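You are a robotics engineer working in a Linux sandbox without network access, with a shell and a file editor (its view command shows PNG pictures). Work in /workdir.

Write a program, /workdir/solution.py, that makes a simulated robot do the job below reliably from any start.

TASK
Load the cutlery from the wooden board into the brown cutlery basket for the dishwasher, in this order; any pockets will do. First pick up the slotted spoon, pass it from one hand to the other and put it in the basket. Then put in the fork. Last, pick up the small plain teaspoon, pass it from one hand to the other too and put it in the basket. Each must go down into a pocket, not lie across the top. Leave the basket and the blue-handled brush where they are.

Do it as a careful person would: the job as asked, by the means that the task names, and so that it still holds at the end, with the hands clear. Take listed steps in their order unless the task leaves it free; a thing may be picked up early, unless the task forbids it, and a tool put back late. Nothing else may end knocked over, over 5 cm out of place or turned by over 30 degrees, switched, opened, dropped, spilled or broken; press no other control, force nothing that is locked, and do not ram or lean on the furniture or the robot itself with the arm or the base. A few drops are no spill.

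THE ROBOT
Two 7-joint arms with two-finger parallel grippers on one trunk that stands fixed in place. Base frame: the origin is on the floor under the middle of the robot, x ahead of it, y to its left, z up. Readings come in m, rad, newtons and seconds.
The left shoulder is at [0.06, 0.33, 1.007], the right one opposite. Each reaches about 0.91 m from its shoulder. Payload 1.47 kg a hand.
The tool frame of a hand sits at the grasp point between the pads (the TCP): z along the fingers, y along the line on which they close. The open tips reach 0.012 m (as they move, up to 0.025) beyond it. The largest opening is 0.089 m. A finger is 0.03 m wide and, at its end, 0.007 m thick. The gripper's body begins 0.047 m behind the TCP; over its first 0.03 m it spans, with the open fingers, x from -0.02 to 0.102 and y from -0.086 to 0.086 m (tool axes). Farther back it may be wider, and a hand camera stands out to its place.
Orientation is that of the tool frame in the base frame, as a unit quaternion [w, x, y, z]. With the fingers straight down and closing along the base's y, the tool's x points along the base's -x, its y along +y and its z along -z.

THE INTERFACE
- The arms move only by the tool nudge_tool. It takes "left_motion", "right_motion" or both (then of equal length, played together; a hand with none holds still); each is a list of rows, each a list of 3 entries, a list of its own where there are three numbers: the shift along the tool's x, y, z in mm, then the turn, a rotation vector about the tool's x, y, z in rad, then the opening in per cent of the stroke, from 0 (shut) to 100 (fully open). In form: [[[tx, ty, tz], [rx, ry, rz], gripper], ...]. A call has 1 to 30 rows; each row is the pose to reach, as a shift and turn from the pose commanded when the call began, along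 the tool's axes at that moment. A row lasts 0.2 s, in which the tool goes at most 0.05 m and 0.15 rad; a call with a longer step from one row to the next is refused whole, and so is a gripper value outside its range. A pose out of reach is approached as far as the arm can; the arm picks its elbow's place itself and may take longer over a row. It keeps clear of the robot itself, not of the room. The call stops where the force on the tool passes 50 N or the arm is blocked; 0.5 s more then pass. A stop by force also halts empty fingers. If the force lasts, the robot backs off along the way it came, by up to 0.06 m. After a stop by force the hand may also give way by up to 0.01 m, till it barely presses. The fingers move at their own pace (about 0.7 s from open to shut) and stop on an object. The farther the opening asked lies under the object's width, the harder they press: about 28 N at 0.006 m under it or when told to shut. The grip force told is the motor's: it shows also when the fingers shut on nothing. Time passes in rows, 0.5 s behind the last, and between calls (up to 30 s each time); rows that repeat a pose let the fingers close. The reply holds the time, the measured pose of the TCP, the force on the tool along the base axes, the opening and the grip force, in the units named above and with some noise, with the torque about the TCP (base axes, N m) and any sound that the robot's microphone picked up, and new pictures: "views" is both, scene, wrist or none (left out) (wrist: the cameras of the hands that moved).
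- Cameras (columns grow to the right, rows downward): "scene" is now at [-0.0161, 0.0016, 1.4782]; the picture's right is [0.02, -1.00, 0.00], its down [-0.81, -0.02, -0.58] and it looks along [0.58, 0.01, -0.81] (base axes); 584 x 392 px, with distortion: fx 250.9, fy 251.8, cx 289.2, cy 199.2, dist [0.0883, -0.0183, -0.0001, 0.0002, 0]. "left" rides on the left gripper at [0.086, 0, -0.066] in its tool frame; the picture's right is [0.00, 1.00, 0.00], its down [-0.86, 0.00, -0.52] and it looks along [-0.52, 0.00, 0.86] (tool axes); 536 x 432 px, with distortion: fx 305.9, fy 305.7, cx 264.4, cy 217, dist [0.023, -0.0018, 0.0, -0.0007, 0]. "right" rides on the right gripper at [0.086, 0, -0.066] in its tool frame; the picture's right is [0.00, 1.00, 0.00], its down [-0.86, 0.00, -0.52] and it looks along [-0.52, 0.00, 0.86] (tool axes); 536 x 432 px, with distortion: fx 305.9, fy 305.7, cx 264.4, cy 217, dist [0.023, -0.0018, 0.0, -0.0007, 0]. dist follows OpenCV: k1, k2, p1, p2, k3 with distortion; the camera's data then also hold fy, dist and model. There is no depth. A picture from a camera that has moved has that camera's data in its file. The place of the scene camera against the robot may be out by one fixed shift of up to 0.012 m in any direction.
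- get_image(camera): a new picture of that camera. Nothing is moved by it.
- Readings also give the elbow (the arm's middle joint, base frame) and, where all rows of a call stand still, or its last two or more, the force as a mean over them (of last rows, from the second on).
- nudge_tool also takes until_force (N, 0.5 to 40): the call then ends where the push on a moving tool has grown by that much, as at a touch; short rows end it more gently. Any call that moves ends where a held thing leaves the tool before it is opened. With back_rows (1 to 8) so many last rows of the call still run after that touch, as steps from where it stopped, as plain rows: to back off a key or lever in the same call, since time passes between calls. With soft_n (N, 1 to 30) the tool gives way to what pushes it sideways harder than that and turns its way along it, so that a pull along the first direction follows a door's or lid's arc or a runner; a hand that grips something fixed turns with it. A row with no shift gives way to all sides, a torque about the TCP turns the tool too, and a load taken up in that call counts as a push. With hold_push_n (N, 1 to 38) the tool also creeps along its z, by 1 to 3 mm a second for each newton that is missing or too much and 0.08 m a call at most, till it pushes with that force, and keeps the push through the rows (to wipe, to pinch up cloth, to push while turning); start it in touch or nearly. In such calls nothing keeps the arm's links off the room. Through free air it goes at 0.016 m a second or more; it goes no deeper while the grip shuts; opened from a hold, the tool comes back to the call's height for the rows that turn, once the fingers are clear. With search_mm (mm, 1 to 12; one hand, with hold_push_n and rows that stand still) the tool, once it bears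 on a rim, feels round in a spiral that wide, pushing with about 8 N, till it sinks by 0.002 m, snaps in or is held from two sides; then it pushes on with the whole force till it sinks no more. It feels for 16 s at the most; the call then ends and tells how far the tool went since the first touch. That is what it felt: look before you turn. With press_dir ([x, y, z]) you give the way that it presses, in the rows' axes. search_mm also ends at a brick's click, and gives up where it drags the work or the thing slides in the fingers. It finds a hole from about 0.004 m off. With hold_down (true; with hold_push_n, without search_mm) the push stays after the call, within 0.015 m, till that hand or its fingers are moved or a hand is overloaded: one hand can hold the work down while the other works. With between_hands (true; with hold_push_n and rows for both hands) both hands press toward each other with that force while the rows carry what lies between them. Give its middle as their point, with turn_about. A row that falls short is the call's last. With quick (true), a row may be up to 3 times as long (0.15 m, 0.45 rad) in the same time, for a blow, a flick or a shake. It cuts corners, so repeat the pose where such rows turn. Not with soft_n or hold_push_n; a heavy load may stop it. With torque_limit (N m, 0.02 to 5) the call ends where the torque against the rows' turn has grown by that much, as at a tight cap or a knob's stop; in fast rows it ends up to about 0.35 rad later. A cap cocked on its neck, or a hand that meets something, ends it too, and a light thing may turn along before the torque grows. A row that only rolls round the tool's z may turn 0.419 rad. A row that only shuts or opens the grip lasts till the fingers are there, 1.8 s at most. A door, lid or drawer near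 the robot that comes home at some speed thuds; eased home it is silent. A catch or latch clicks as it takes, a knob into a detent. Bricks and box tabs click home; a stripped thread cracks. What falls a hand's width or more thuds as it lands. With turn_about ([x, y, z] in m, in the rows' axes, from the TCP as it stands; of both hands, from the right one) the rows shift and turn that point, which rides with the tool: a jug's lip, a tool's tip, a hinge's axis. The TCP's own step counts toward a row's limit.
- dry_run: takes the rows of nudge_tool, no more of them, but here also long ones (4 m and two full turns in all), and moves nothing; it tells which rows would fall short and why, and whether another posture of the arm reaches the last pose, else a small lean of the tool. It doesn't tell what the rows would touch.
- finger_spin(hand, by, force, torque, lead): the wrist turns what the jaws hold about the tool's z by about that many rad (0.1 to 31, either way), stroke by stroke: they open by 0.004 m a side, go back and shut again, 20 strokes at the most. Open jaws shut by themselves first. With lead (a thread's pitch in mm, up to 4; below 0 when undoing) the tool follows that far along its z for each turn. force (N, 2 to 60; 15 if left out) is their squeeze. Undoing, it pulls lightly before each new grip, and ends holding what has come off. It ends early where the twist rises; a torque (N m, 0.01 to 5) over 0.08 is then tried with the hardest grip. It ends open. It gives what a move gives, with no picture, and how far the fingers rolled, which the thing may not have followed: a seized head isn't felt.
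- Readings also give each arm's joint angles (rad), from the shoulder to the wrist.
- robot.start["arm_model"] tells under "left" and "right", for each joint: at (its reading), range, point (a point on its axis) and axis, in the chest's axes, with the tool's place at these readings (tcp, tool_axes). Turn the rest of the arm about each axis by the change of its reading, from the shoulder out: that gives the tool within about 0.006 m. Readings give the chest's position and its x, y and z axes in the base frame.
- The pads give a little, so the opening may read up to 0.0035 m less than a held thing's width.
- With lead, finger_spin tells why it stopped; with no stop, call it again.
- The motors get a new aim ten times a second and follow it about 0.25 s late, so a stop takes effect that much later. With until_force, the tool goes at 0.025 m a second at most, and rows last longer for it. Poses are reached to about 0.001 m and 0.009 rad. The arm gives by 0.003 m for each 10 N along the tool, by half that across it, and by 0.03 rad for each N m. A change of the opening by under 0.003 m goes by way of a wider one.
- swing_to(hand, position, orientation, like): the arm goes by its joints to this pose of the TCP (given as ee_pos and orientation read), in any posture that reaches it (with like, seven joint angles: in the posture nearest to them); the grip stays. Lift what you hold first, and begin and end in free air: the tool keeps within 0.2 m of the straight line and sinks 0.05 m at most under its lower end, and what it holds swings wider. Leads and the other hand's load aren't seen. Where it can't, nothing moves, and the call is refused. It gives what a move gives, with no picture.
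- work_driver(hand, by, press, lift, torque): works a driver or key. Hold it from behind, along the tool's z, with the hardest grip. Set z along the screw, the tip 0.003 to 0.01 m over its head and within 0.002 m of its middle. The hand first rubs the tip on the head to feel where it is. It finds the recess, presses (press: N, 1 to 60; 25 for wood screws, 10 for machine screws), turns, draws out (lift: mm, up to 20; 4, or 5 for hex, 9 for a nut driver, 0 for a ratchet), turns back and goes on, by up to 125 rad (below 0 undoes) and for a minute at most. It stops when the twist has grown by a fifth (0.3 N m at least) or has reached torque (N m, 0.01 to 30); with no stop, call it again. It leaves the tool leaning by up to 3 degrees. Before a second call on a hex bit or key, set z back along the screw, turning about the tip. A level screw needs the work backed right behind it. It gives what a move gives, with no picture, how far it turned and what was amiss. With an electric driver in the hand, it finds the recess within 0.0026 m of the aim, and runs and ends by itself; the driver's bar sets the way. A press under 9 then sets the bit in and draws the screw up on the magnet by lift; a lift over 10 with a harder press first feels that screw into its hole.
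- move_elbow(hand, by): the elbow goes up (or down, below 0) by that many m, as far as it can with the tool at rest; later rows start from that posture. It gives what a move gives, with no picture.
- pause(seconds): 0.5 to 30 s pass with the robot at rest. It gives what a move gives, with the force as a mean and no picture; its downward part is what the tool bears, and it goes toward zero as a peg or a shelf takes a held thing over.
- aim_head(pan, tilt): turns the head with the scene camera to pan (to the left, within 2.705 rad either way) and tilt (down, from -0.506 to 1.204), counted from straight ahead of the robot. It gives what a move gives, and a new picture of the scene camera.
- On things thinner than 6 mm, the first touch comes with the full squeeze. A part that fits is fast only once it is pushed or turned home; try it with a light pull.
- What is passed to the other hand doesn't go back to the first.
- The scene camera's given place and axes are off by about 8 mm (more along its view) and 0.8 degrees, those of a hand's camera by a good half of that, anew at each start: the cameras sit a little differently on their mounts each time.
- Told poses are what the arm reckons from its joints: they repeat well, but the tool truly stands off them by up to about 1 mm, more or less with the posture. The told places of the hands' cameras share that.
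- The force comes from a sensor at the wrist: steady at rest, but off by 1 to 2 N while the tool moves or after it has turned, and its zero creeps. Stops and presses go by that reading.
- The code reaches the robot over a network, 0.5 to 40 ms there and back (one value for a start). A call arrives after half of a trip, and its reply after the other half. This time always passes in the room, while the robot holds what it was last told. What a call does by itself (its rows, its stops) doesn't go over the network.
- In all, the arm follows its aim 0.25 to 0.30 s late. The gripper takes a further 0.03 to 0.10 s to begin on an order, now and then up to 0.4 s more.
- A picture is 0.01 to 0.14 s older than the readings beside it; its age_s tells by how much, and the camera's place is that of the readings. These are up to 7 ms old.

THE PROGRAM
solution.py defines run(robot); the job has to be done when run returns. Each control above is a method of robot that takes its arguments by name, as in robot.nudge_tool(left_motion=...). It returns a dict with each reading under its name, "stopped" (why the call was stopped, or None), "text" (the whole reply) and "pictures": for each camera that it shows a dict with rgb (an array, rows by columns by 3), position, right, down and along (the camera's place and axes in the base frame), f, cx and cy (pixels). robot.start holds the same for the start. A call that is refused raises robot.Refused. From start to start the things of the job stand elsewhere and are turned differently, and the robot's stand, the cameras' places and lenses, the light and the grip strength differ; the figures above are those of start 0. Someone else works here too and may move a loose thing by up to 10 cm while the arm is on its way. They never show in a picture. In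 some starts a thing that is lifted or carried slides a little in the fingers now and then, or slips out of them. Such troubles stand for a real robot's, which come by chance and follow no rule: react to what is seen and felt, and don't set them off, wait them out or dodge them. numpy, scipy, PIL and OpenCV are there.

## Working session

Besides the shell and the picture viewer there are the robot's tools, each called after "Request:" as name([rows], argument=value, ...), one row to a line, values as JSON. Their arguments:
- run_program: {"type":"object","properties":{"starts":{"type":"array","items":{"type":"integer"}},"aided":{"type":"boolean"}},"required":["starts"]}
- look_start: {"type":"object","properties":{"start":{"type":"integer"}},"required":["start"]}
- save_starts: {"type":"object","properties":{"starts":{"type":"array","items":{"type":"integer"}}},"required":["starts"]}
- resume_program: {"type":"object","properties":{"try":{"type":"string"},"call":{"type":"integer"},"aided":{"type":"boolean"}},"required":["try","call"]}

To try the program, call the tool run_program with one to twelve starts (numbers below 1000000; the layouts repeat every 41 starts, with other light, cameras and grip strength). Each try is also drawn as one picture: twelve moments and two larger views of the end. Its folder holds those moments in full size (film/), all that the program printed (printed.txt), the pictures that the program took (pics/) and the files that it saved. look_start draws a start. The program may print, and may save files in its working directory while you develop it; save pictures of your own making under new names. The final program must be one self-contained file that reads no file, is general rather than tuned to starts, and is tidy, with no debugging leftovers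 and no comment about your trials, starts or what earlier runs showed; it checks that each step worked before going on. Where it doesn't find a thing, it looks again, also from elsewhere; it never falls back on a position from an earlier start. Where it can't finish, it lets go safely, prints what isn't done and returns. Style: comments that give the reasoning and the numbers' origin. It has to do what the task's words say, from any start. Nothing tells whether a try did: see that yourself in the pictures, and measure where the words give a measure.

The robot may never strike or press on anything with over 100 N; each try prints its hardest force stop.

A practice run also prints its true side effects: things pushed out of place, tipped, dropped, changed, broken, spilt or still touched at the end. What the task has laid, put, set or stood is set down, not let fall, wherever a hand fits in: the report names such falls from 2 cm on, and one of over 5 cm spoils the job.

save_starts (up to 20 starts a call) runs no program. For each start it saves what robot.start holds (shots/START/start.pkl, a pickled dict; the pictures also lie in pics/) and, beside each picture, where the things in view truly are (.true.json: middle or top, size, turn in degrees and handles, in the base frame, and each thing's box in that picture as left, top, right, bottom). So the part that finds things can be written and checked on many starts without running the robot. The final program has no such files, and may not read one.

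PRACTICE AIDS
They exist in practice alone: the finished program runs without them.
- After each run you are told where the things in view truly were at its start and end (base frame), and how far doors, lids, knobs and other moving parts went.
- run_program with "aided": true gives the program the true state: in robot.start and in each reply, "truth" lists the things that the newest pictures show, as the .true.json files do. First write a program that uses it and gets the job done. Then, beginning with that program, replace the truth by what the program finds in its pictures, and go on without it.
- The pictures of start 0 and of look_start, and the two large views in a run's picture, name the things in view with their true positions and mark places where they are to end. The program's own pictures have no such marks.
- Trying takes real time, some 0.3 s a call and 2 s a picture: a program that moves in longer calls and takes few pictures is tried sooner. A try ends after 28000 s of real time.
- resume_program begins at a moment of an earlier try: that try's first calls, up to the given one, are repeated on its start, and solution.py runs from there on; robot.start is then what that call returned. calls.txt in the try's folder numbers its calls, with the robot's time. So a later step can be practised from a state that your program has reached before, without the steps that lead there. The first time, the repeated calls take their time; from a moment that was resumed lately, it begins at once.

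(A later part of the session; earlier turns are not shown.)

```bash
cd /workdir; wc -l src/*.py; awk 'length>100' src/*.py; cat src/00_head.py src/10_geometry.py src/20_things.py
```

```text
   15 src/00_head.py
   83 src/10_geometry.py
  206 src/20_things.py
  335 src/30_vision.py
  274 src/40_arm.py
  284 src/50_plan.py
  454 src/60_job.py
 1651 total
"""Load the slotted spoon, the fork and the teaspoon from the board into the cutlery basket.

The head's camera finds the board and the basket roughly, and the hands' cameras measure them.
Then each piece in turn is
  1. measured from two close views, and looked at once more just before the grip;
  2. pinched where the fingers have felt the board;
  3. if it is a spoon, passed to the other hand, which takes the handle in line with its fingers;
  4. lowered into a free pocket until it meets the floor, and let go there;
  5. looked for round the basket, in case it has fallen out.

The fingers' opening tells after every move whether a piece is still held. Whatever goes wrong
raises a Setback: the hands get clear, the piece is looked for anew, and its steps go on from
where it is. If that does not help, the robot lays down what it holds and says what is not done.
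"""

import heapq
import itertools
from collections import namedtuple
from contextlib import suppress

import cv2
import numpy as np
from numpy.lib.stride_tricks import sliding_window_view
from numpy.linalg import inv, norm
from scipy.ndimage import maximum_filter1d
from scipy.spatial.distance import cdist
from scipy.spatial.transform import Rotation

# ------------------------------------------------------------------------------------------
# Geometry. A pose is a 4 x 4 matrix; lengths are in m, angles in rad.
# ------------------------------------------------------------------------------------------

X, Y, Z = np.eye(3)
DEG = np.pi / 180
NOTHING = np.zeros((0, 3))


def shift(vector):
    """The pose that shifts by a vector; an array of vectors gives an array of poses."""
    pose = np.zeros(np.shape(vector)[:-1] + (4, 4)) + np.eye(4)
    pose[..., :3, 3] = vector
    return pose


def turn(rotation_vector):
    pose = np.eye(4)
    pose[:3, :3] = cv2.Rodrigues(np.array(rotation_vector, float))[0]
    return pose


def turn_of(pose):
    return Rotation.from_matrix(pose[:3, :3]).as_rotvec()


def yaw_of(vector):
    return np.arctan2(vector[1], vector[0])


def wrap(angle):
    return (angle + np.pi) % (2 * np.pi) - np.pi


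def unit(vectors):
    return vectors / np.maximum(norm(vectors, axis=-1, keepdims=True), 1e-9)


def dot(these, those):
    return np.sum(these * those, axis=-1)


def apply(pose, points):
    return np.asarray(points) @ pose[:3, :3].T + pose[:3, 3]


def along(corners, spacing):
    """Evenly spaced points on the line through the corners."""
    corners = np.asarray(corners, float)
    run = np.r_[0, np.cumsum(norm(np.diff(corners, axis=0), axis=1))]
    at = np.linspace(0, run[-1], int(run[-1] / spacing) + 2)
    return np.column_stack([np.interp(at, run, column) for column in corners.T])


def degrees(*values):
    return np.array(values) * DEG


def fingers_down(yaw, lean=0.0, cant=0.0):
    """The tool's turn with the camera's side toward yaw. A lean tips the fingers to that side,
    a cant tips them along the line on which they close."""
    return turn(Z * yaw) @ turn(X * (np.pi + cant)) @ turn(Y * lean)


def penalty(value, fine, limit):
    """A cost for planning: 0 up to `fine`, 1 at `limit`, and infinite beyond it."""
    part = (value - fine) / (limit - fine)
    return np.where(part > 1, np.inf, np.maximum(part, 0) ** 2)


# ------------------------------------------------------------------------------------------
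# The shapes of the things and of the hand.
# ------------------------------------------------------------------------------------------

class Piece:
    """A piece of cutlery. Its frame lies on the board under the handle's end, x toward the head.

    The profile is in mm, as measured on the piece from above and from the side: the distance from
    the handle's end, half the width there, the height of the edges, and how far the middle sags
    under them. The places to grip it are such distances too: `necks` leave the handle free for the
    other hand, and `ends` let the far end reach down into a pocket."""

    THICKNESS = 0.0025

    def __init__(self, name, to_pass, necks, ends, profile):
        self.name = name
        self.to_pass = to_pass  # whether the task has it go from hand to hand
        self.necks, self.ends = ([place / 1000 for place in places] for places in (necks, ends))
        self.profile = np.array(profile) / 1000
        self.length = self.profile[-1, 0]
        self.middle = self.point(self.length / 2)
        distance, half, height, sag = along(self.profile, 0.003).T
        # Each cross-section as three points: one edge, the middle, the other edge.
        self.sections = np.stack([np.c_[distance, -half, height],
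                                  np.c_[distance, 0 * half, height - sag],
                                  np.c_[distance, half, height]], axis=1)
        self.points = self.sections[::2].reshape(-1, 3)

    def point(self, distance):
        return np.array([distance, 0, np.interp(distance, *self.profile[:, [0, 2]].T)])

    def has_bowl_at(self, distance):
        return np.interp(distance, *self.profile[:, [0, 3]].T) > 0

    def distance(self, pose, other):
        """How far any part of it in one pose is from where it is in the other."""
        return cdist(apply(pose, self.points), apply(other, self.points)).min(axis=1).max()

    def unrest(self, pose, ground):
        """How far a pose is from resting on the ground on both sides of its point of balance."""
        heights = apply(pose, self.points)[:, 2] - ground
        head = self.points[:, 0] > 0.58 * self.length  # the head is the heavier end
        return abs(heights[head].min()) + abs(heights[~head].min())

    def outline(self, eye):
        """Its outline, anticlockwise as seen from a point of its own frame."""
        across = unit(np.cross(eye - self.middle, X))
        spread, each = self.sections @ across, np.arange(len(self.sections))
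        swell = 0.5 * self.THICKNESS * across[2] * Z
        right = self.sections[each, spread.argmin(axis=1)] - swell
        left = self.sections[each, spread.argmax(axis=1)] + swell
        return [np.vstack([right, left[::-1], right[:1]])]


SLOTTED_SPOON = Piece("slotted spoon", True, (96, 84, 106, 72), (66, 157, 60), [
    (0, 1, 1.5, 0), (2, 4.7, 1.5, 0), (6, 8, 1.5, 0), (11.5, 9.3, 1.5, 0), (16, 11.7, 1.5, 0),
    (22, 12, 1.6, 0), (30, 11, 2.2, 0), (36, 8.5, 2.7, 0), (42, 7.2, 3.2, 0), (57, 7.8, 4.4, 0),
    (65, 6.8, 5, 0), (73, 5.3, 5.6, 0), (94, 4.2, 7, 0), (110, 3.4, 7.5, 0), (116, 4, 7.4, 0),
    (125, 5.5, 7, 0), (128, 11, 8, 4), (133, 16.5, 9.5, 7), (140, 20.7, 11, 10),
    (148, 23.3, 12.7, 12), (157, 24, 14.5, 13), (166, 22.8, 16.2, 12), (174, 19.8, 17.8, 10),
    (181, 14.5, 18.8, 7), (186, 8, 19.3, 3), (188, 2, 19.5, 0)])
FORK = Piece("fork", False, (85, 70), (150, 140, 32), [
    (0, 1, 1.5, 0), (1.5, 3, 1.5, 0), (5, 5.5, 1.4, 0), (12, 6.4, 1.2, 0), (22, 6.6, 2, 0),
    (35, 6.1, 3.4, 0), (53, 4.9, 5.4, 0), (67, 3.8, 7, 0), (87, 2.8, 9.3, 0), (100, 2.5, 9.8, 0),
    (107, 2.5, 8, 0), (112, 3.2, 5.5, 0), (116, 6.5, 3.8, 0), (121, 10.5, 2, 0),
    (126, 11.5, 1.3, 0), (140, 11.2, 3.8, 0), (155, 10.3, 9.6, 0), (171, 8.7, 19, 0)])
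TEASPOON = Piece("teaspoon", True, (72, 64, 78), (40, 30, 50), [
    (0, 1, 2.5, 0), (2, 3.3, 2.2, 0), (5, 4.5, 1.8, 0), (10, 4.5, 1.3, 0), (20, 4.1, 2, 0),
    (33, 3.7, 4, 0), (47, 3.1, 6.6, 0), (67, 2.4, 10.5, 0), (80, 2, 12.3, 0), (87, 1.9, 13, 0),
    (94, 3.2, 12.5, 0), (97, 7.5, 11.7, 4), (101, 11, 11, 7), (107, 13.5, 10.2, 8.5),
    (114, 14.3, 9.5, 9), (121, 13.5, 9.6, 8.5), (128, 11.2, 9.7, 7), (134, 8, 9.9, 5),
    (138, 4.8, 10, 2), (140, 2, 10, 0)])
PIECES = (SLOTTED_SPOON, FORK, TEASPOON)  # in the task's order


class Box:
    """An upright box that may taper. Its frame is at the middle of its top, x along its length."""

    def __init__(self, half, foot_half, height):
        self.half, self.foot_half, self.height = np.array(half), np.array(foot_half), height
        self.corners = np.vstack([rectangle(half)[:4], rectangle(foot_half, -height)[:4]])

    def outline(self, eye):
        """Its outline, anticlockwise as seen from a point of its own frame above it."""
        rays = self.corners - eye
        order = cv2.convexHull(np.float32(rays[:, :2] / -rays[:, 2:]), returnPoints=False)[:, 0]
        return [along(self.corners[[*order, order[0]]], 0.006)]


def rectangle(half, z=0.0):
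    """The corners, anticlockwise and back to the first."""
    signs = [(-1, -1), (1, -1), (1, 1), (-1, 1), (-1, -1)]
    return np.array([[sx * half[0], sy * half[1], z] for sx, sy in signs])


# All these sizes are measured on the things themselves.
BOARD = Box((0.2857, 0.2232), (0.2857, 0.2232), 0.012)
BASKET = Box((0.2035, 0.086), (0.193, 0.074), 0.133)
POCKETS = np.array([(x, y, 0) for x in (-0.144, -0.049, 0.049, 0.144) for y in (-0.037, 0.037)])
POCKET_HALF = np.array([0.045, 0.035])  # free from the rim down to the floor
POCKET_DEPTH = 0.127
BRUSH_HEIGHT = 0.04

# What a hand can meet of the basket: its outer walls, and the tops of the rim and the dividers.
BASKET_POINTS = np.vstack([along(line, 0.012) for line in [
    *(rectangle(BASKET.half - 0.004, -depth) for depth in (0.025, 0.05, 0.075, 0.1)),
    rectangle(BASKET.half - 0.001), rectangle(BASKET.half - 0.008),
    [(-0.192, 0, -0.006), (0.192, 0, -0.006)],
    *([(x, -0.073, -0.006), (x, 0.073, -0.006)] for x in (-0.098, 0.0, 0.098))]])

STROKE = 0.089
PAD_HALF = 0.015      # half a finger's width, along the tool's x
LINK_RADIUS = 0.07    # of the wrist and the forearm, with 1 cm to spare
EMPTY = 0.0012        # the thinnest hold reads 2.7 mm, and fingers shut on nothing read 0
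RELEASE_PLAY = 0.018  # the fingers open by this much to let go


def tip_reach(opening):
    """How far the tips reach beyond the TCP: the fingers swing on links 55 mm long."""
    return np.sqrt(0.055**2 - (opening / 2 - 0.009) ** 2) - 0.0297


def hand_boxes(opening):
    """The hand as boxes in the tool frame, each as its lowest and highest corner.

    From the gripper's data, and from the hand's outline as the other hand's camera shows it."""
    half, tip = opening / 2, tip_reach(opening)
    return np.array([
        ((-PAD_HALF, half, tip - 0.025), (PAD_HALF, half + 0.007, tip)),             # finger tips
        ((-PAD_HALF, -half - 0.007, tip - 0.025), (PAD_HALF, -half, tip)),
        ((-PAD_HALF, half, tip - 0.055), (PAD_HALF, half + 0.016, tip - 0.018)),     # fingers
        ((-PAD_HALF, -half - 0.016, tip - 0.055), (PAD_HALF, -half, tip - 0.018)),
        ((-0.012, half, -0.08), (0.012, half + 0.052, tip - 0.05)),                  # links
        ((-0.012, -half - 0.052, -0.08), (0.012, -half, tip - 0.05)),
        ((-0.028, -0.053, -0.08), (0.028, 0.053, -0.043)),                           # palm
        ((-0.04, -0.053, -0.29), (0.04, 0.053, -0.08)),                              # body, wrist
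        ((-0.06, -0.02, -0.12), (-0.03, 0.02, -0.078)),                              # box behind
        ((0.03, -0.018, -0.125), (0.108, 0.018, -0.06))])                            # camera


def box_points(boxes, count=2):
    """Points that fill the boxes, so many to an edge: 2 gives the corners."""
    parts = np.array(list(itertools.product(np.linspace(0, 1, count), repeat=3)))
    return (boxes[:, :1] + parts * (boxes[:, 1:] - boxes[:, :1])).reshape(-1, 3)


def gap_to_boxes(boxes, points, ample=0.05):
    low, high = boxes[:, 0].min(axis=0) - ample, boxes[:, 1].max(axis=0) + ample
    points = points[((points > low) & (points < high)).all(axis=1)]
    outside = np.maximum(boxes[:, None, 0] - points, points - boxes[:, None, 1])
    return norm(np.maximum(outside, 0), axis=2).min(initial=ample)


def gap_to_line(start, end, points):
    way = end - start
    part = np.clip((points - start) @ way / (way @ way), 0, 1)
    return norm(points - start - part[:, None] * way, axis=1).min()


class Counter:
    """What the robot knows of the things on the counter."""

    def __init__(self, board, basket):
        self.board, self.basket = board, basket  # their poses
        self.blue, self.brush = 0.0, NOTHING     # a plan of where it is blue, and points over that
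        self.lying = {}                          # the pose of each piece that was seen lying
        self.loaded = {}                         # the pocket of each piece in the basket
        self.strays = []                         # those of them that fell in unseen
        self.tried, self.eyes = [], []           # the grips and viewpoints since a grip last held

    @property
    def level(self):
        return self.board[2, 3]

    def ground(self, points):
        """The height of what is under the points: the board, or the counter if all are off it."""
        local = apply(inv(self.board), points)[..., :2]
        on_board = (np.abs(local) < BOARD.half + 0.003).all(axis=-1).any()
        return self.level - (0 if on_board else BOARD.height)

    def from_edge(self, points):
        """How far the points lie within the board's long edges; the counter is little deeper."""
        return BOARD.half[1] - abs(apply(inv(self.board), points)[..., 1])

    def from_basket(self, points):
        """The level vectors to the points from the nearest place of the basket."""
        local = apply(inv(self.basket), points)[..., :2]
        return (local - np.clip(local, -BASKET.half, BASKET.half)) @ self.basket[:3, :2].T

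    def obstacles(self, but=None):
        """Points on all that the hands must keep off."""
        points = [apply(self.basket, BASKET_POINTS), self.brush]
        points += [apply(pose, piece.points) for piece, pose in self.lying.items() if piece != but]
        for piece, pocket in self.loaded.items():  # it may stand upright or lean out any way
            for spread, part in ((0.4, 1.0), (1.0, 1.0), (1.4, 0.7)):
                ring = rectangle(spread * POCKET_HALF, part * (piece.length - POCKET_DEPTH))
                points.append(apply(self.basket, POCKETS[pocket] + along(ring, 0.012)))
        return np.vstack(points)

    def skyline(self):
        """The obstacles to fast moves. For these, a stray piece may stand in any pocket."""
        top = max((piece.length - POCKET_DEPTH for piece in self.strays), default=0)
        lid = BASKET_POINTS[BASKET_POINTS[:, 2] > -0.01][::2] + top * Z
        return np.vstack([self.obstacles(), apply(self.basket, lid)])
```

```bash
cd /workdir; cat src/60_job.py
```

```text
# ------------------------------------------------------------------------------------------
# The job.
# ------------------------------------------------------------------------------------------

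class Job:
    USUAL_LEVEL = 0.9  # of kitchen counters: only the first guess, the board's size tells the rest

    def __init__(self, robot):
        self.robot = robot
        readings = dict(robot.start)
        self.arms = [Arm(robot, side, readings) for side in ("left", "right")]
        self.taker, self.giver = self.arms
        self.counter = None
        self.head_error = np.eye(4)  # takes what the head's camera sees to where the hands' see it
        self.to_do = list(PIECES)    # the pieces not yet known to be in the basket
        self.passed = set()          # the pieces that the taker has had from the giver
        self.laid_down = None        # the piece that lies as a hand has laid it
        self.upset = False           # whether a setback has left the hands in doubt

    # -- getting about

    def go(self, arm, pose, opening=None):
        arm.travel(pose, self.counter.level, self.counter.skyline(), opening)

    def park(self, arm):
        """Take a hand up and out to its own side, away from the counter and the head's view."""
        pose = shift(arm.shoulder + [0.22, 0.2 * np.sign(arm.shoulder[1]), 0.2]) @ fingers_down(0)
        if norm(arm.pose - pose) < 0.03:
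            return
        if self.counter:
            self.go(arm, pose)
        else:  # nothing has been seen yet, so it keeps over the height of a basket
            arm.travel(pose, self.USUAL_LEVEL + BASKET.height, NOTHING)
        arm.unwind()

    def go_alone(self, arm, pose, opening=None):
        for other in self.arms:
            if other is not arm or (abs(arm.joints[2]) > 2.2 and not arm.piece):
                self.park(other)
        self.go(arm, pose, opening)

    # -- looking

    def look(self, arms, points, distances, like=None, eye_cost=lambda eye: 0):
        """A picture of the points, by whichever of the arms has the best view."""
        arm, pose = cheapest(merged(
            viewpoints(arm, self.counter, points, distances, arm.pose if like is None else like,
                       eye_cost) for arm in arms), "look there")
        self.go_alone(arm, pose, None if arm.piece else STROKE)
        return arm.camera.picture()

    def head_picture(self, reply):
        data = reply["pictures"]["scene"]
        return Picture(data, self.head_error @ told_pose(data), colour_cast(data["rgb"], 1.0))

    def glance(self):
        """The rough poses of the board and the basket, from the head's camera."""
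        for arm in self.arms:
            self.park(arm)
        for pan, tilt in ((0, 0.85), (0.5, 0.85), (-0.5, 0.85), (0, 0.6), (0.9, 0.7), (-0.9, 0.7)):
            picture = self.head_picture(self.robot.aim_head(pan=pan, tilt=tilt))
            ahead = np.array([0.6, 0, self.USUAL_LEVEL])  # 0.9 m around this is all within reach
            board, board_seen = find_box(BOARD, picture, picture.wood(), ahead, 0.9, 0.04)
            ahead[2] = board[2, 3] - BOARD.height + BASKET.height
            basket, basket_seen = find_box(BASKET, picture, picture.basket(), ahead, 0.9, 0.01)
            if min(board_seen, basket_seen) > 0.55:  # more than two sides, which a corner has too
                return board, basket
        raise Setback("did not find the board and the basket")

    def survey(self):
        """Find everything. The hand that is nearer to the basket is the one to take."""
        board, basket = self.glance()
        self.counter = counter = Counter(board, basket)
        self.taker, self.giver = sorted(self.arms,
                                        key=lambda arm: arm.shoulder @ (board - basket)[:3, 3])
        pictures = [self.view_board(arm) for arm in (self.giver, self.taker)]
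        counter.board, seen = fit(BOARD.outline, board, [(p, p.wood()) for p in pictures],
                                  (0.03, 0.03, 0.03, 0, 0, 0.1), reach=30)
        if seen < 0.25:  # so near, a view may hold little more than one of the four edges
            raise Setback("the hands' cameras did not make out the board's edges")
        self.measure_basket()
        self.head_error = counter.basket @ inv(basket) @ self.head_error
        counter.lying = self.spot_pieces(pictures[:1], counter.board[:3, 3], 0.35)

    def view_board(self, arm):
        """A picture of the whole board, with the hand's camera calibrated."""
        board = self.counter.board
        picture = self.look([arm], apply(board, along(rectangle(BOARD.half), 0.04)), (0.43, 0.5))
        tool = arm.pose
        # A finger that stood against the dark floor shows in a closer look at the board.
        for part in (0.5, 0.25, 0.7):
            if not arm.camera.calibrated:
                spots = apply(board, np.outer([part, -part], BOARD.half[0] * X))
                nearer = min(spots, key=lambda spot: norm(spot - arm.shoulder))
                self.look([arm], nearer[None], (0.2, 0.26))
        if not arm.camera.calibrated:
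            raise Setback(f"the {arm.side} hand's camera did not make out the fingers")
        picture.pose = tool @ arm.camera.mount
        return picture

    def measure_basket(self):
        """Find the basket anew, from above, and return the picture."""
        counter = self.counter
        rim = apply(counter.basket, along(rectangle(BASKET.half + 0.04), 0.03))
        centre = np.r_[counter.basket[:2, 3], counter.level - BOARD.height + BASKET.height]
        for distances in ((0.3, 0.35, 0.4), (0.45, 0.5), (0.26,)):
            picture = self.look([self.holder() or self.taker], rim, distances)
            basket, seen = find_box(BASKET, picture, picture.basket(), centre, 0.4, 0.005)
            if seen > 0.5:  # what the hand holds may hide a good part
                # It looks the same turned end for end; its pockets keep their numbers.
                reverse = basket[:, 0] @ counter.basket[:, 0] < 0
                counter.basket = basket @ turn(Z * np.pi * reverse)
                counter.basket[2, 3] = centre[2]
                return picture
        raise Setback("the basket is not where it was")

    def check_basket(self):
        """Make sure that nobody has moved the basket. The head's camera needs no move for that,
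        but is only good to three pixels or 12 mm; in doubt, a hand's camera decides."""
        picture = self.head_picture(self.robot.get_image(camera="scene"))
        known, evidence = self.counter.basket, picture.basket()
        basket, seen = find_box(BASKET, picture, evidence, known[:3, 3], 0.4, 0)
        enough = max(agreement(BASKET.outline, known, picture, evidence) + 0.05, 0.35)  # one side
        if norm((basket - known)[:3, 3]) > 0.012 and seen > enough:
            self.measure_basket()
            if norm((self.counter.basket - known)[:3, 3]) > 0.01:
                raise Postponed("the basket has been moved")

    def spot_pieces(self, pictures, centre, within):
        """Note where the pictures show the brush, and return the poses of the pieces in them."""
        counter = self.counter
        grid = plan_grid(counter.board[:3, 3] + BRUSH_HEIGHT * Z, 0.4, 0.006)
        for picture in pictures:
            blue = sample(picture.blue(), picture.project(grid - BRUSH_HEIGHT / 2 * Z))
            counter.blue = np.where(np.isnan(blue), counter.blue, blue)
        counter.brush = grid[counter.blue > 0.5]
        return find_pieces(self.to_do, pictures, counter, centre, within)

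    def examine(self, piece, arms, like=None):
        """Measure how a piece lies, from two close views, one from either side of it. Glints
        change with the view, so each further look is from elsewhere.

        Returns how far that is from what was known of it."""
        counter, lying = self.counter, self.counter.lying[piece]
        points, pictures = apply(lying, piece.points), []

        def bearing(eye):
            return np.arctan2(np.cross(lying[:3, 0], eye - lying[:3, 3])[2], eye[2] - lying[2, 3])

        def eye_cost(eye):
            parallax = np.array([abs(bearing(eye) - bearing(p.pose[:3, 3])) for p in pictures])
            return (3 * behind_basket(counter, points, eye) + 2 * penalty(parallax, 0.4, 0).sum()
                    + 0.2 * sum(norm(eye - earlier) < 0.05 for earlier in counter.eyes))

        for _ in range(2):
            pictures.append(self.look(arms, points, (0.22, 0.28, 0.35), like, eye_cost))
        counter.eyes += [picture.pose[:3, 3] for picture in pictures]
        del counter.lying[piece]
        counter.lying.update(self.spot_pieces(pictures, apply(lying, piece.middle), 0.2))
        if piece not in counter.lying:
            raise Setback("it is not where it was")
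        return piece.distance(counter.lying[piece], lying)

    def shows(self, picture, piece, spot, within):
        """Whether a missing piece lies near the spot. A shadow can fool one view, so two close
        ones have to agree."""
        found = self.spot_pieces([picture], spot, within)
        if piece in found:
            self.counter.lying[piece] = found[piece]
            with suppress(Setback):
                self.examine(piece, self.arms)
                return True
            self.counter.lying.pop(piece, None)
        return False

    def search_for(self, piece):
        """Look where a piece was lost, then all over the board and round the basket."""
        counter = self.counter
        lost = [arm.lost_at for arm in self.arms if arm.lost_at is not None]
        for spot in (*lost, *apply(counter.board, np.outer([0, 0.2, -0.2], X)),
                     *apply(counter.basket, along(rectangle(BASKET.half + 0.06), 0.25)[:-1])):
            spot = np.r_[spot[:2], counter.level]
            area = plan_grid(spot, 0.16, 0.06).reshape(-1, 3)
            with suppress(Setback):
                picture = self.look(self.arms, area, (0.36, 0.43),
                                    eye_cost=lambda eye: 3 * behind_basket(counter, area, eye))
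                if self.shows(picture, piece, spot, 0.35):
                    return
        if not any(norm(counter.from_basket(spot)) < 0.05 for spot in lost):
            raise Setback("it is nowhere to be seen")
        # Steel mirrors the basket's brown, so a piece can hardly be seen inside it.
        counter.loaded[piece] = cdist(apply(counter.basket, POCKETS), lost).min(axis=1).argmin()
        counter.strays.append(piece)

    # -- picking up and laying down

    def holder(self):
        return next((arm for arm in (self.taker, self.giver) if arm.piece), None)

    def awaits_passing(self, piece):
        return piece.to_pass and piece not in self.passed

    def hands_for(self, piece):
        """The hands that can take the next step with a piece. Once passed, it never goes back."""
        if not piece.to_pass:
            return self.arms
        return [self.giver] if self.awaits_passing(piece) else [self.taker]

    def choose_grip(self, piece):
        """The best arm and grip for a lying piece, and whether they serve for its next step.

        Rather than take that step awkwardly, it is better to lay the piece down anew, once."""
        counter, passing = self.counter, self.awaits_passing(piece)
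        places = piece.necks if passing else piece.ends
        least, best, kinds = np.inf if piece is self.laid_down else 2.5, None, set()
        for cost, arm, grip in merged(grips(arm, piece, counter, places)
                                      for arm in self.hands_for(piece)):
            if cost > least - 0.2:  # none of the rest can be much better
                break
            kind = (arm, grip.place, grip.side, grip.lean)  # the rest matters little afterward
            if kind not in kinds:
                kinds.add(kind)
                pose, width, _ = pinch(piece, counter, grip)
                hold = inv(pose) @ counter.lying[piece]
                onward = (meetings(arm, self.taker, piece, hold, counter) if passing
                          else lowerings(arm, piece, hold, width, counter, least - cost))
                total = cost + next(onward, [np.inf])[0]
                if total < least:
                    least, best = total, (arm, grip, True)
        if best:
            return best
        arms = [self.taker] if piece in self.passed else self.arms
        for _, arm, grip in merged(grips(arm, piece, counter, piece.necks + piece.ends)
                                   for arm in arms):
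            return arm, grip, False
        if self.examine(piece, arms) < 0.006:  # it does lie as was thought
            self.draw_out(piece, arms)
        raise Postponed("no hand fitted round it")

    def draw_out(self, piece, arms):
        """Set a finger on a piece that is hemmed in, and draw it into the open."""
        arm, pose, stroke = cheapest(merged(drags(arm, piece, self.counter) for arm in arms),
                                     "get at it")
        self.go_alone(arm, shift(HOVER * Z) @ pose, 0.0)
        arm.touch(shift(-0.01 * Z) @ pose, step=0.003)
        arm.drag(stroke, force=4)
        arm.move(shift(HOVER * Z) @ arm.pose)
        self.examine(piece, arms)

    def still_lies(self, piece, arm):
        """Whether the hand's camera shows the piece as it was measured: somebody may have moved
        it while the hand was on its way. The fit's own scatter is under 4 mm."""
        known, picture = self.counter.lying[piece], arm.camera.picture()
        view = picture, picture.steel(self.counter)
        pose, _ = fit(piece.outline, known, [view], (0.01, 0.01, 0, 0, 0, 0.1), piece.middle, 20)
        return likeness(piece, pose, *view) > 0.6 and piece.distance(pose, known) < 0.005

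    def line_up(self, piece):
        """Measure a piece, choose a grip and bring the hand to just short of it."""
        counter = self.counter
        arm, grip, serves = self.choose_grip(piece)
        for attempt in range(4):
            surprise = self.examine(piece, [arm], pinch(piece, counter, grip)[0])
            if surprise > 0.006:  # about the room that a grip leaves beside the fingers
                arm, grip, serves = self.choose_grip(piece)
            if surprise < 0.03:  # or else the views were aimed amiss
                pose, width, _ = pinch(piece, counter, grip)
                self.go_alone(arm, pose @ shift(-HOVER * Z), width + grip.play)
                if self.still_lies(piece, arm) or attempt >= 2:  # the fingers may be hiding it
                    return arm, grip, serves
        raise Setback("it lay differently at every look")

    def pick_up(self, piece):
        counter = self.counter
        arm, grip, serves = self.line_up(piece)
        pose, width, _ = pinch(piece, counter, grip)
        counter.tried.append(grip)
        if not arm.touch(pose @ shift(-0.012 * Z)):
            arm.touch(pose @ shift(0.01 * Z), step=0.003)
        if (inv(pose) @ arm.pose)[2, 3] < -0.008:  # the board's height is known to 4 mm
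            raise Setback("the fingers came down on something")
        # The tips swing forward as they shut; the hand draws back by as much.
        arm.take(piece, counter.lying[piece], width,
                 max(tip_reach(width) - tip_reach(arm.opening), 0))
        del counter.lying[piece], counter.tried[:], counter.eyes[:]
        self.laid_down = self.taker.lost_at = self.giver.lost_at = None
        self.lift(arm)
        if not serves:
            self.lay_down(arm, 0.02)
            raise Postponed("it lay awkwardly, and has been laid down anew")

    def lift(self, arm):
        """The basket's walls lean outward, so a piece beside them is drawn away as it rises.

        The board slides at 3 N, so a piece beside it must not catch its edge: it is over that
        before it is drawn there, and it goes on up by as much as its free end may sag."""
        counter, start, held = self.counter, arm.pose, apply(arm.pose, arm.load)
        beside = norm(counter.from_basket(held), axis=1).min()
        aside = unit(counter.from_basket(start[:3, 3])) * max(0.04 - beside, 0)
        off_board = held[:, 2].min() < counter.level - BOARD.height / 2
        if off_board and counter.ground(held + aside) == counter.level:
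            arm.move(shift(1.5 * BOARD.height * Z) @ start)
        arm.move(shift(aside + (0.07 if off_board else 0.03) * Z) @ start)

    def choose_rest(self, arm):
        """Where to lay the held piece: if possible, where it suits the next grip. The more that
        grip leans, the deeper a spoon that has been passed will reach into a pocket."""
        follower = self.giver if self.awaits_passing(arm.piece) else self.taker
        leans = (FULL_LEAN, *degrees(40, 25, 0)) if arm.piece in self.passed else (0,)
        wishes = [*(([follower], lean) for lean in leans), ([], 0)]
        plans = (rests(arm, arms, self.counter, lean) for arms, lean in wishes)
        return cheapest(itertools.chain.from_iterable(plans), "lay it down")[0]

    def lay_down(self, arm, play=0.07):
        """Lay the held piece on the board; it may hang lower than is known, by the play."""
        piece, pose = arm.piece, self.choose_rest(arm)
        self.go_alone(arm, shift(play * Z) @ pose)
        arm.touch(shift(-0.012 * Z) @ pose)
        self.counter.lying[piece], self.laid_down = pose @ arm.hold, piece
        self.let_go(arm)

    def let_go(self, arm):
        arm.release()
        with suppress(Setback):  # at the end of its reach the hand may not get all the way
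            arm.move(arm.pose @ shift(-TAKE_RUN_UP * Z))

    # -- passing

    def pass_over(self, piece):
        giver, taker = self.giver, self.taker
        if not giver.piece:
            raise Setback("the wrong hand has it")
        giving, relative = cheapest(meetings(giver, taker, piece, giver.hold, self.counter),
                                    "pass it")
        self.go_alone(giver, giving)
        taking = giver.pose @ relative
        self.go(taker, taking @ shift(-TAKE_RUN_UP * Z), TAKE_OPENING)
        giver.check_hold()
        if taker.touch(taking, force=4):
            raise Setback("the taking hand met something")
        giver.check_hold()
        taker.take(piece, giver.pose @ giver.hold, Piece.THICKNESS)
        giver.release()
        self.passed.add(piece)
        giver.move(giver.pose @ shift(-0.05 * Z))
        taker.check_hold()

    # -- putting in

    def put_in(self, arm):
        counter, piece = self.counter, arm.piece
        pocket, path = cheapest(lowerings(arm, piece, arm.hold, arm.opening, counter), "lower it")
        over, entry, deep, deepest = counter.basket @ path
        self.turn_upright(arm, over)
        self.go_alone(arm, over)
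        self.check_basket()
        if norm(arm.pose - over) > 0.03:  # the hand went off to measure the basket
            self.go(arm, over)
        # The basket is light and slides easily, so the least force that can be felt ends the way.
        if not arm.touch(entry, deep, force=2):
            arm.touch(deepest, shift(-0.012 * Z) @ deepest, force=2, step=0.003)
        # It may have slid out of the fingers by 2 cm, and so reach the floor early. What stops
        # higher up has met something else, and would fall too far.
        if apply(inv(counter.basket) @ arm.pose, arm.load)[:, 2].min() > 0.032 - POCKET_DEPTH:
            arm.barred.append(over)
            arm.move(entry, over)
            raise Setback("it met something on its way into the pocket")
        arm.release()
        counter.loaded[piece] = pocket
        with suppress(Setback):
            arm.move(shift(0.03 * Z) @ arm.pose @ shift(-0.05 * Z))
        self.check_loaded(arm, piece)

    def check_loaded(self, arm, piece):
        """Look from above that the basket stands as before, and the piece has not fallen out.
        It would lie within half a pocket and its own length of where it was let go."""
        counter, picture = self.counter, self.measure_basket()
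        pocket = apply(counter.basket, POCKETS[counter.loaded[piece]])
        if self.shows(picture, piece, pocket, POCKET_HALF[0] + piece.length):
            del counter.loaded[piece]
            arm.lost_at = pocket
            raise Setback("it lies beside the basket")

    def turn_upright(self, arm, goal):
        """Make the turn for the goal low over the open board, not beside or over the basket."""
        for _, pose in itertools.islice(stagings(arm, goal, self.counter), 1):
            self.go_alone(arm, pose)

    # -- the whole

    def load_next(self):
        """Take the steps that are still to be taken with the next piece."""
        counter, piece = self.counter, self.to_do[0]
        if not (self.holder() or piece in counter.lying or piece in counter.loaded):
            self.search_for(piece)
        if piece in counter.lying:
            self.pick_up(piece)
        if self.holder() and self.awaits_passing(piece):
            self.pass_over(piece)
        if self.holder():
            self.put_in(self.holder())
        self.to_do.remove(piece)
        if piece in counter.strays:
            print(f"{piece.name}: not confirmed; it fell over the basket and lies nowhere else")
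        else:
            print(f"{piece.name}: in the basket")

    def regroup(self):
        """After a setback, get the hands clear and the piece to where it can be tried again."""
        for arm in self.arms:
            with suppress(Setback):
                arm.check_hold()
            if not arm.piece and arm.pose[2, 3] < self.counter.level + 0.2:
                self.let_go(arm)
        if self.holder():
            self.lay_down(self.holder())

    def persist(self, name, step):
        """Try a step until it works; tell whether it did.

        Slips come by chance, but any other setback that keeps coming is taken to be for good."""
        setbacks = []
        while len(setbacks) < 40:
            try:
                if self.upset and self.counter:
                    self.regroup()
                self.upset = False
                step()
                return True
            except (Setback, self.robot.Refused) as setback:
                print(f"{name}: {setback}")
                self.upset |= not isinstance(setback, Postponed)
                setbacks.append(str(setback))
                if setbacks.count(str(setback)) > 5 and not isinstance(setback, Slip):
                    break
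        return False

    def withdraw(self):
        if self.holder():
            self.lay_down(self.holder())
        for arm in self.arms:
            self.park(arm)


def run(robot):
    job = Job(robot)
    try:
        going = job.persist("looking round", job.survey)
        while going and job.to_do:
            going = job.persist(job.to_do[0].name, job.load_next)
    finally:
        job.persist("withdrawing", job.withdraw)
        if job.to_do:
            print("Not done: loading the", ", the ".join(piece.name for piece in job.to_do))
```

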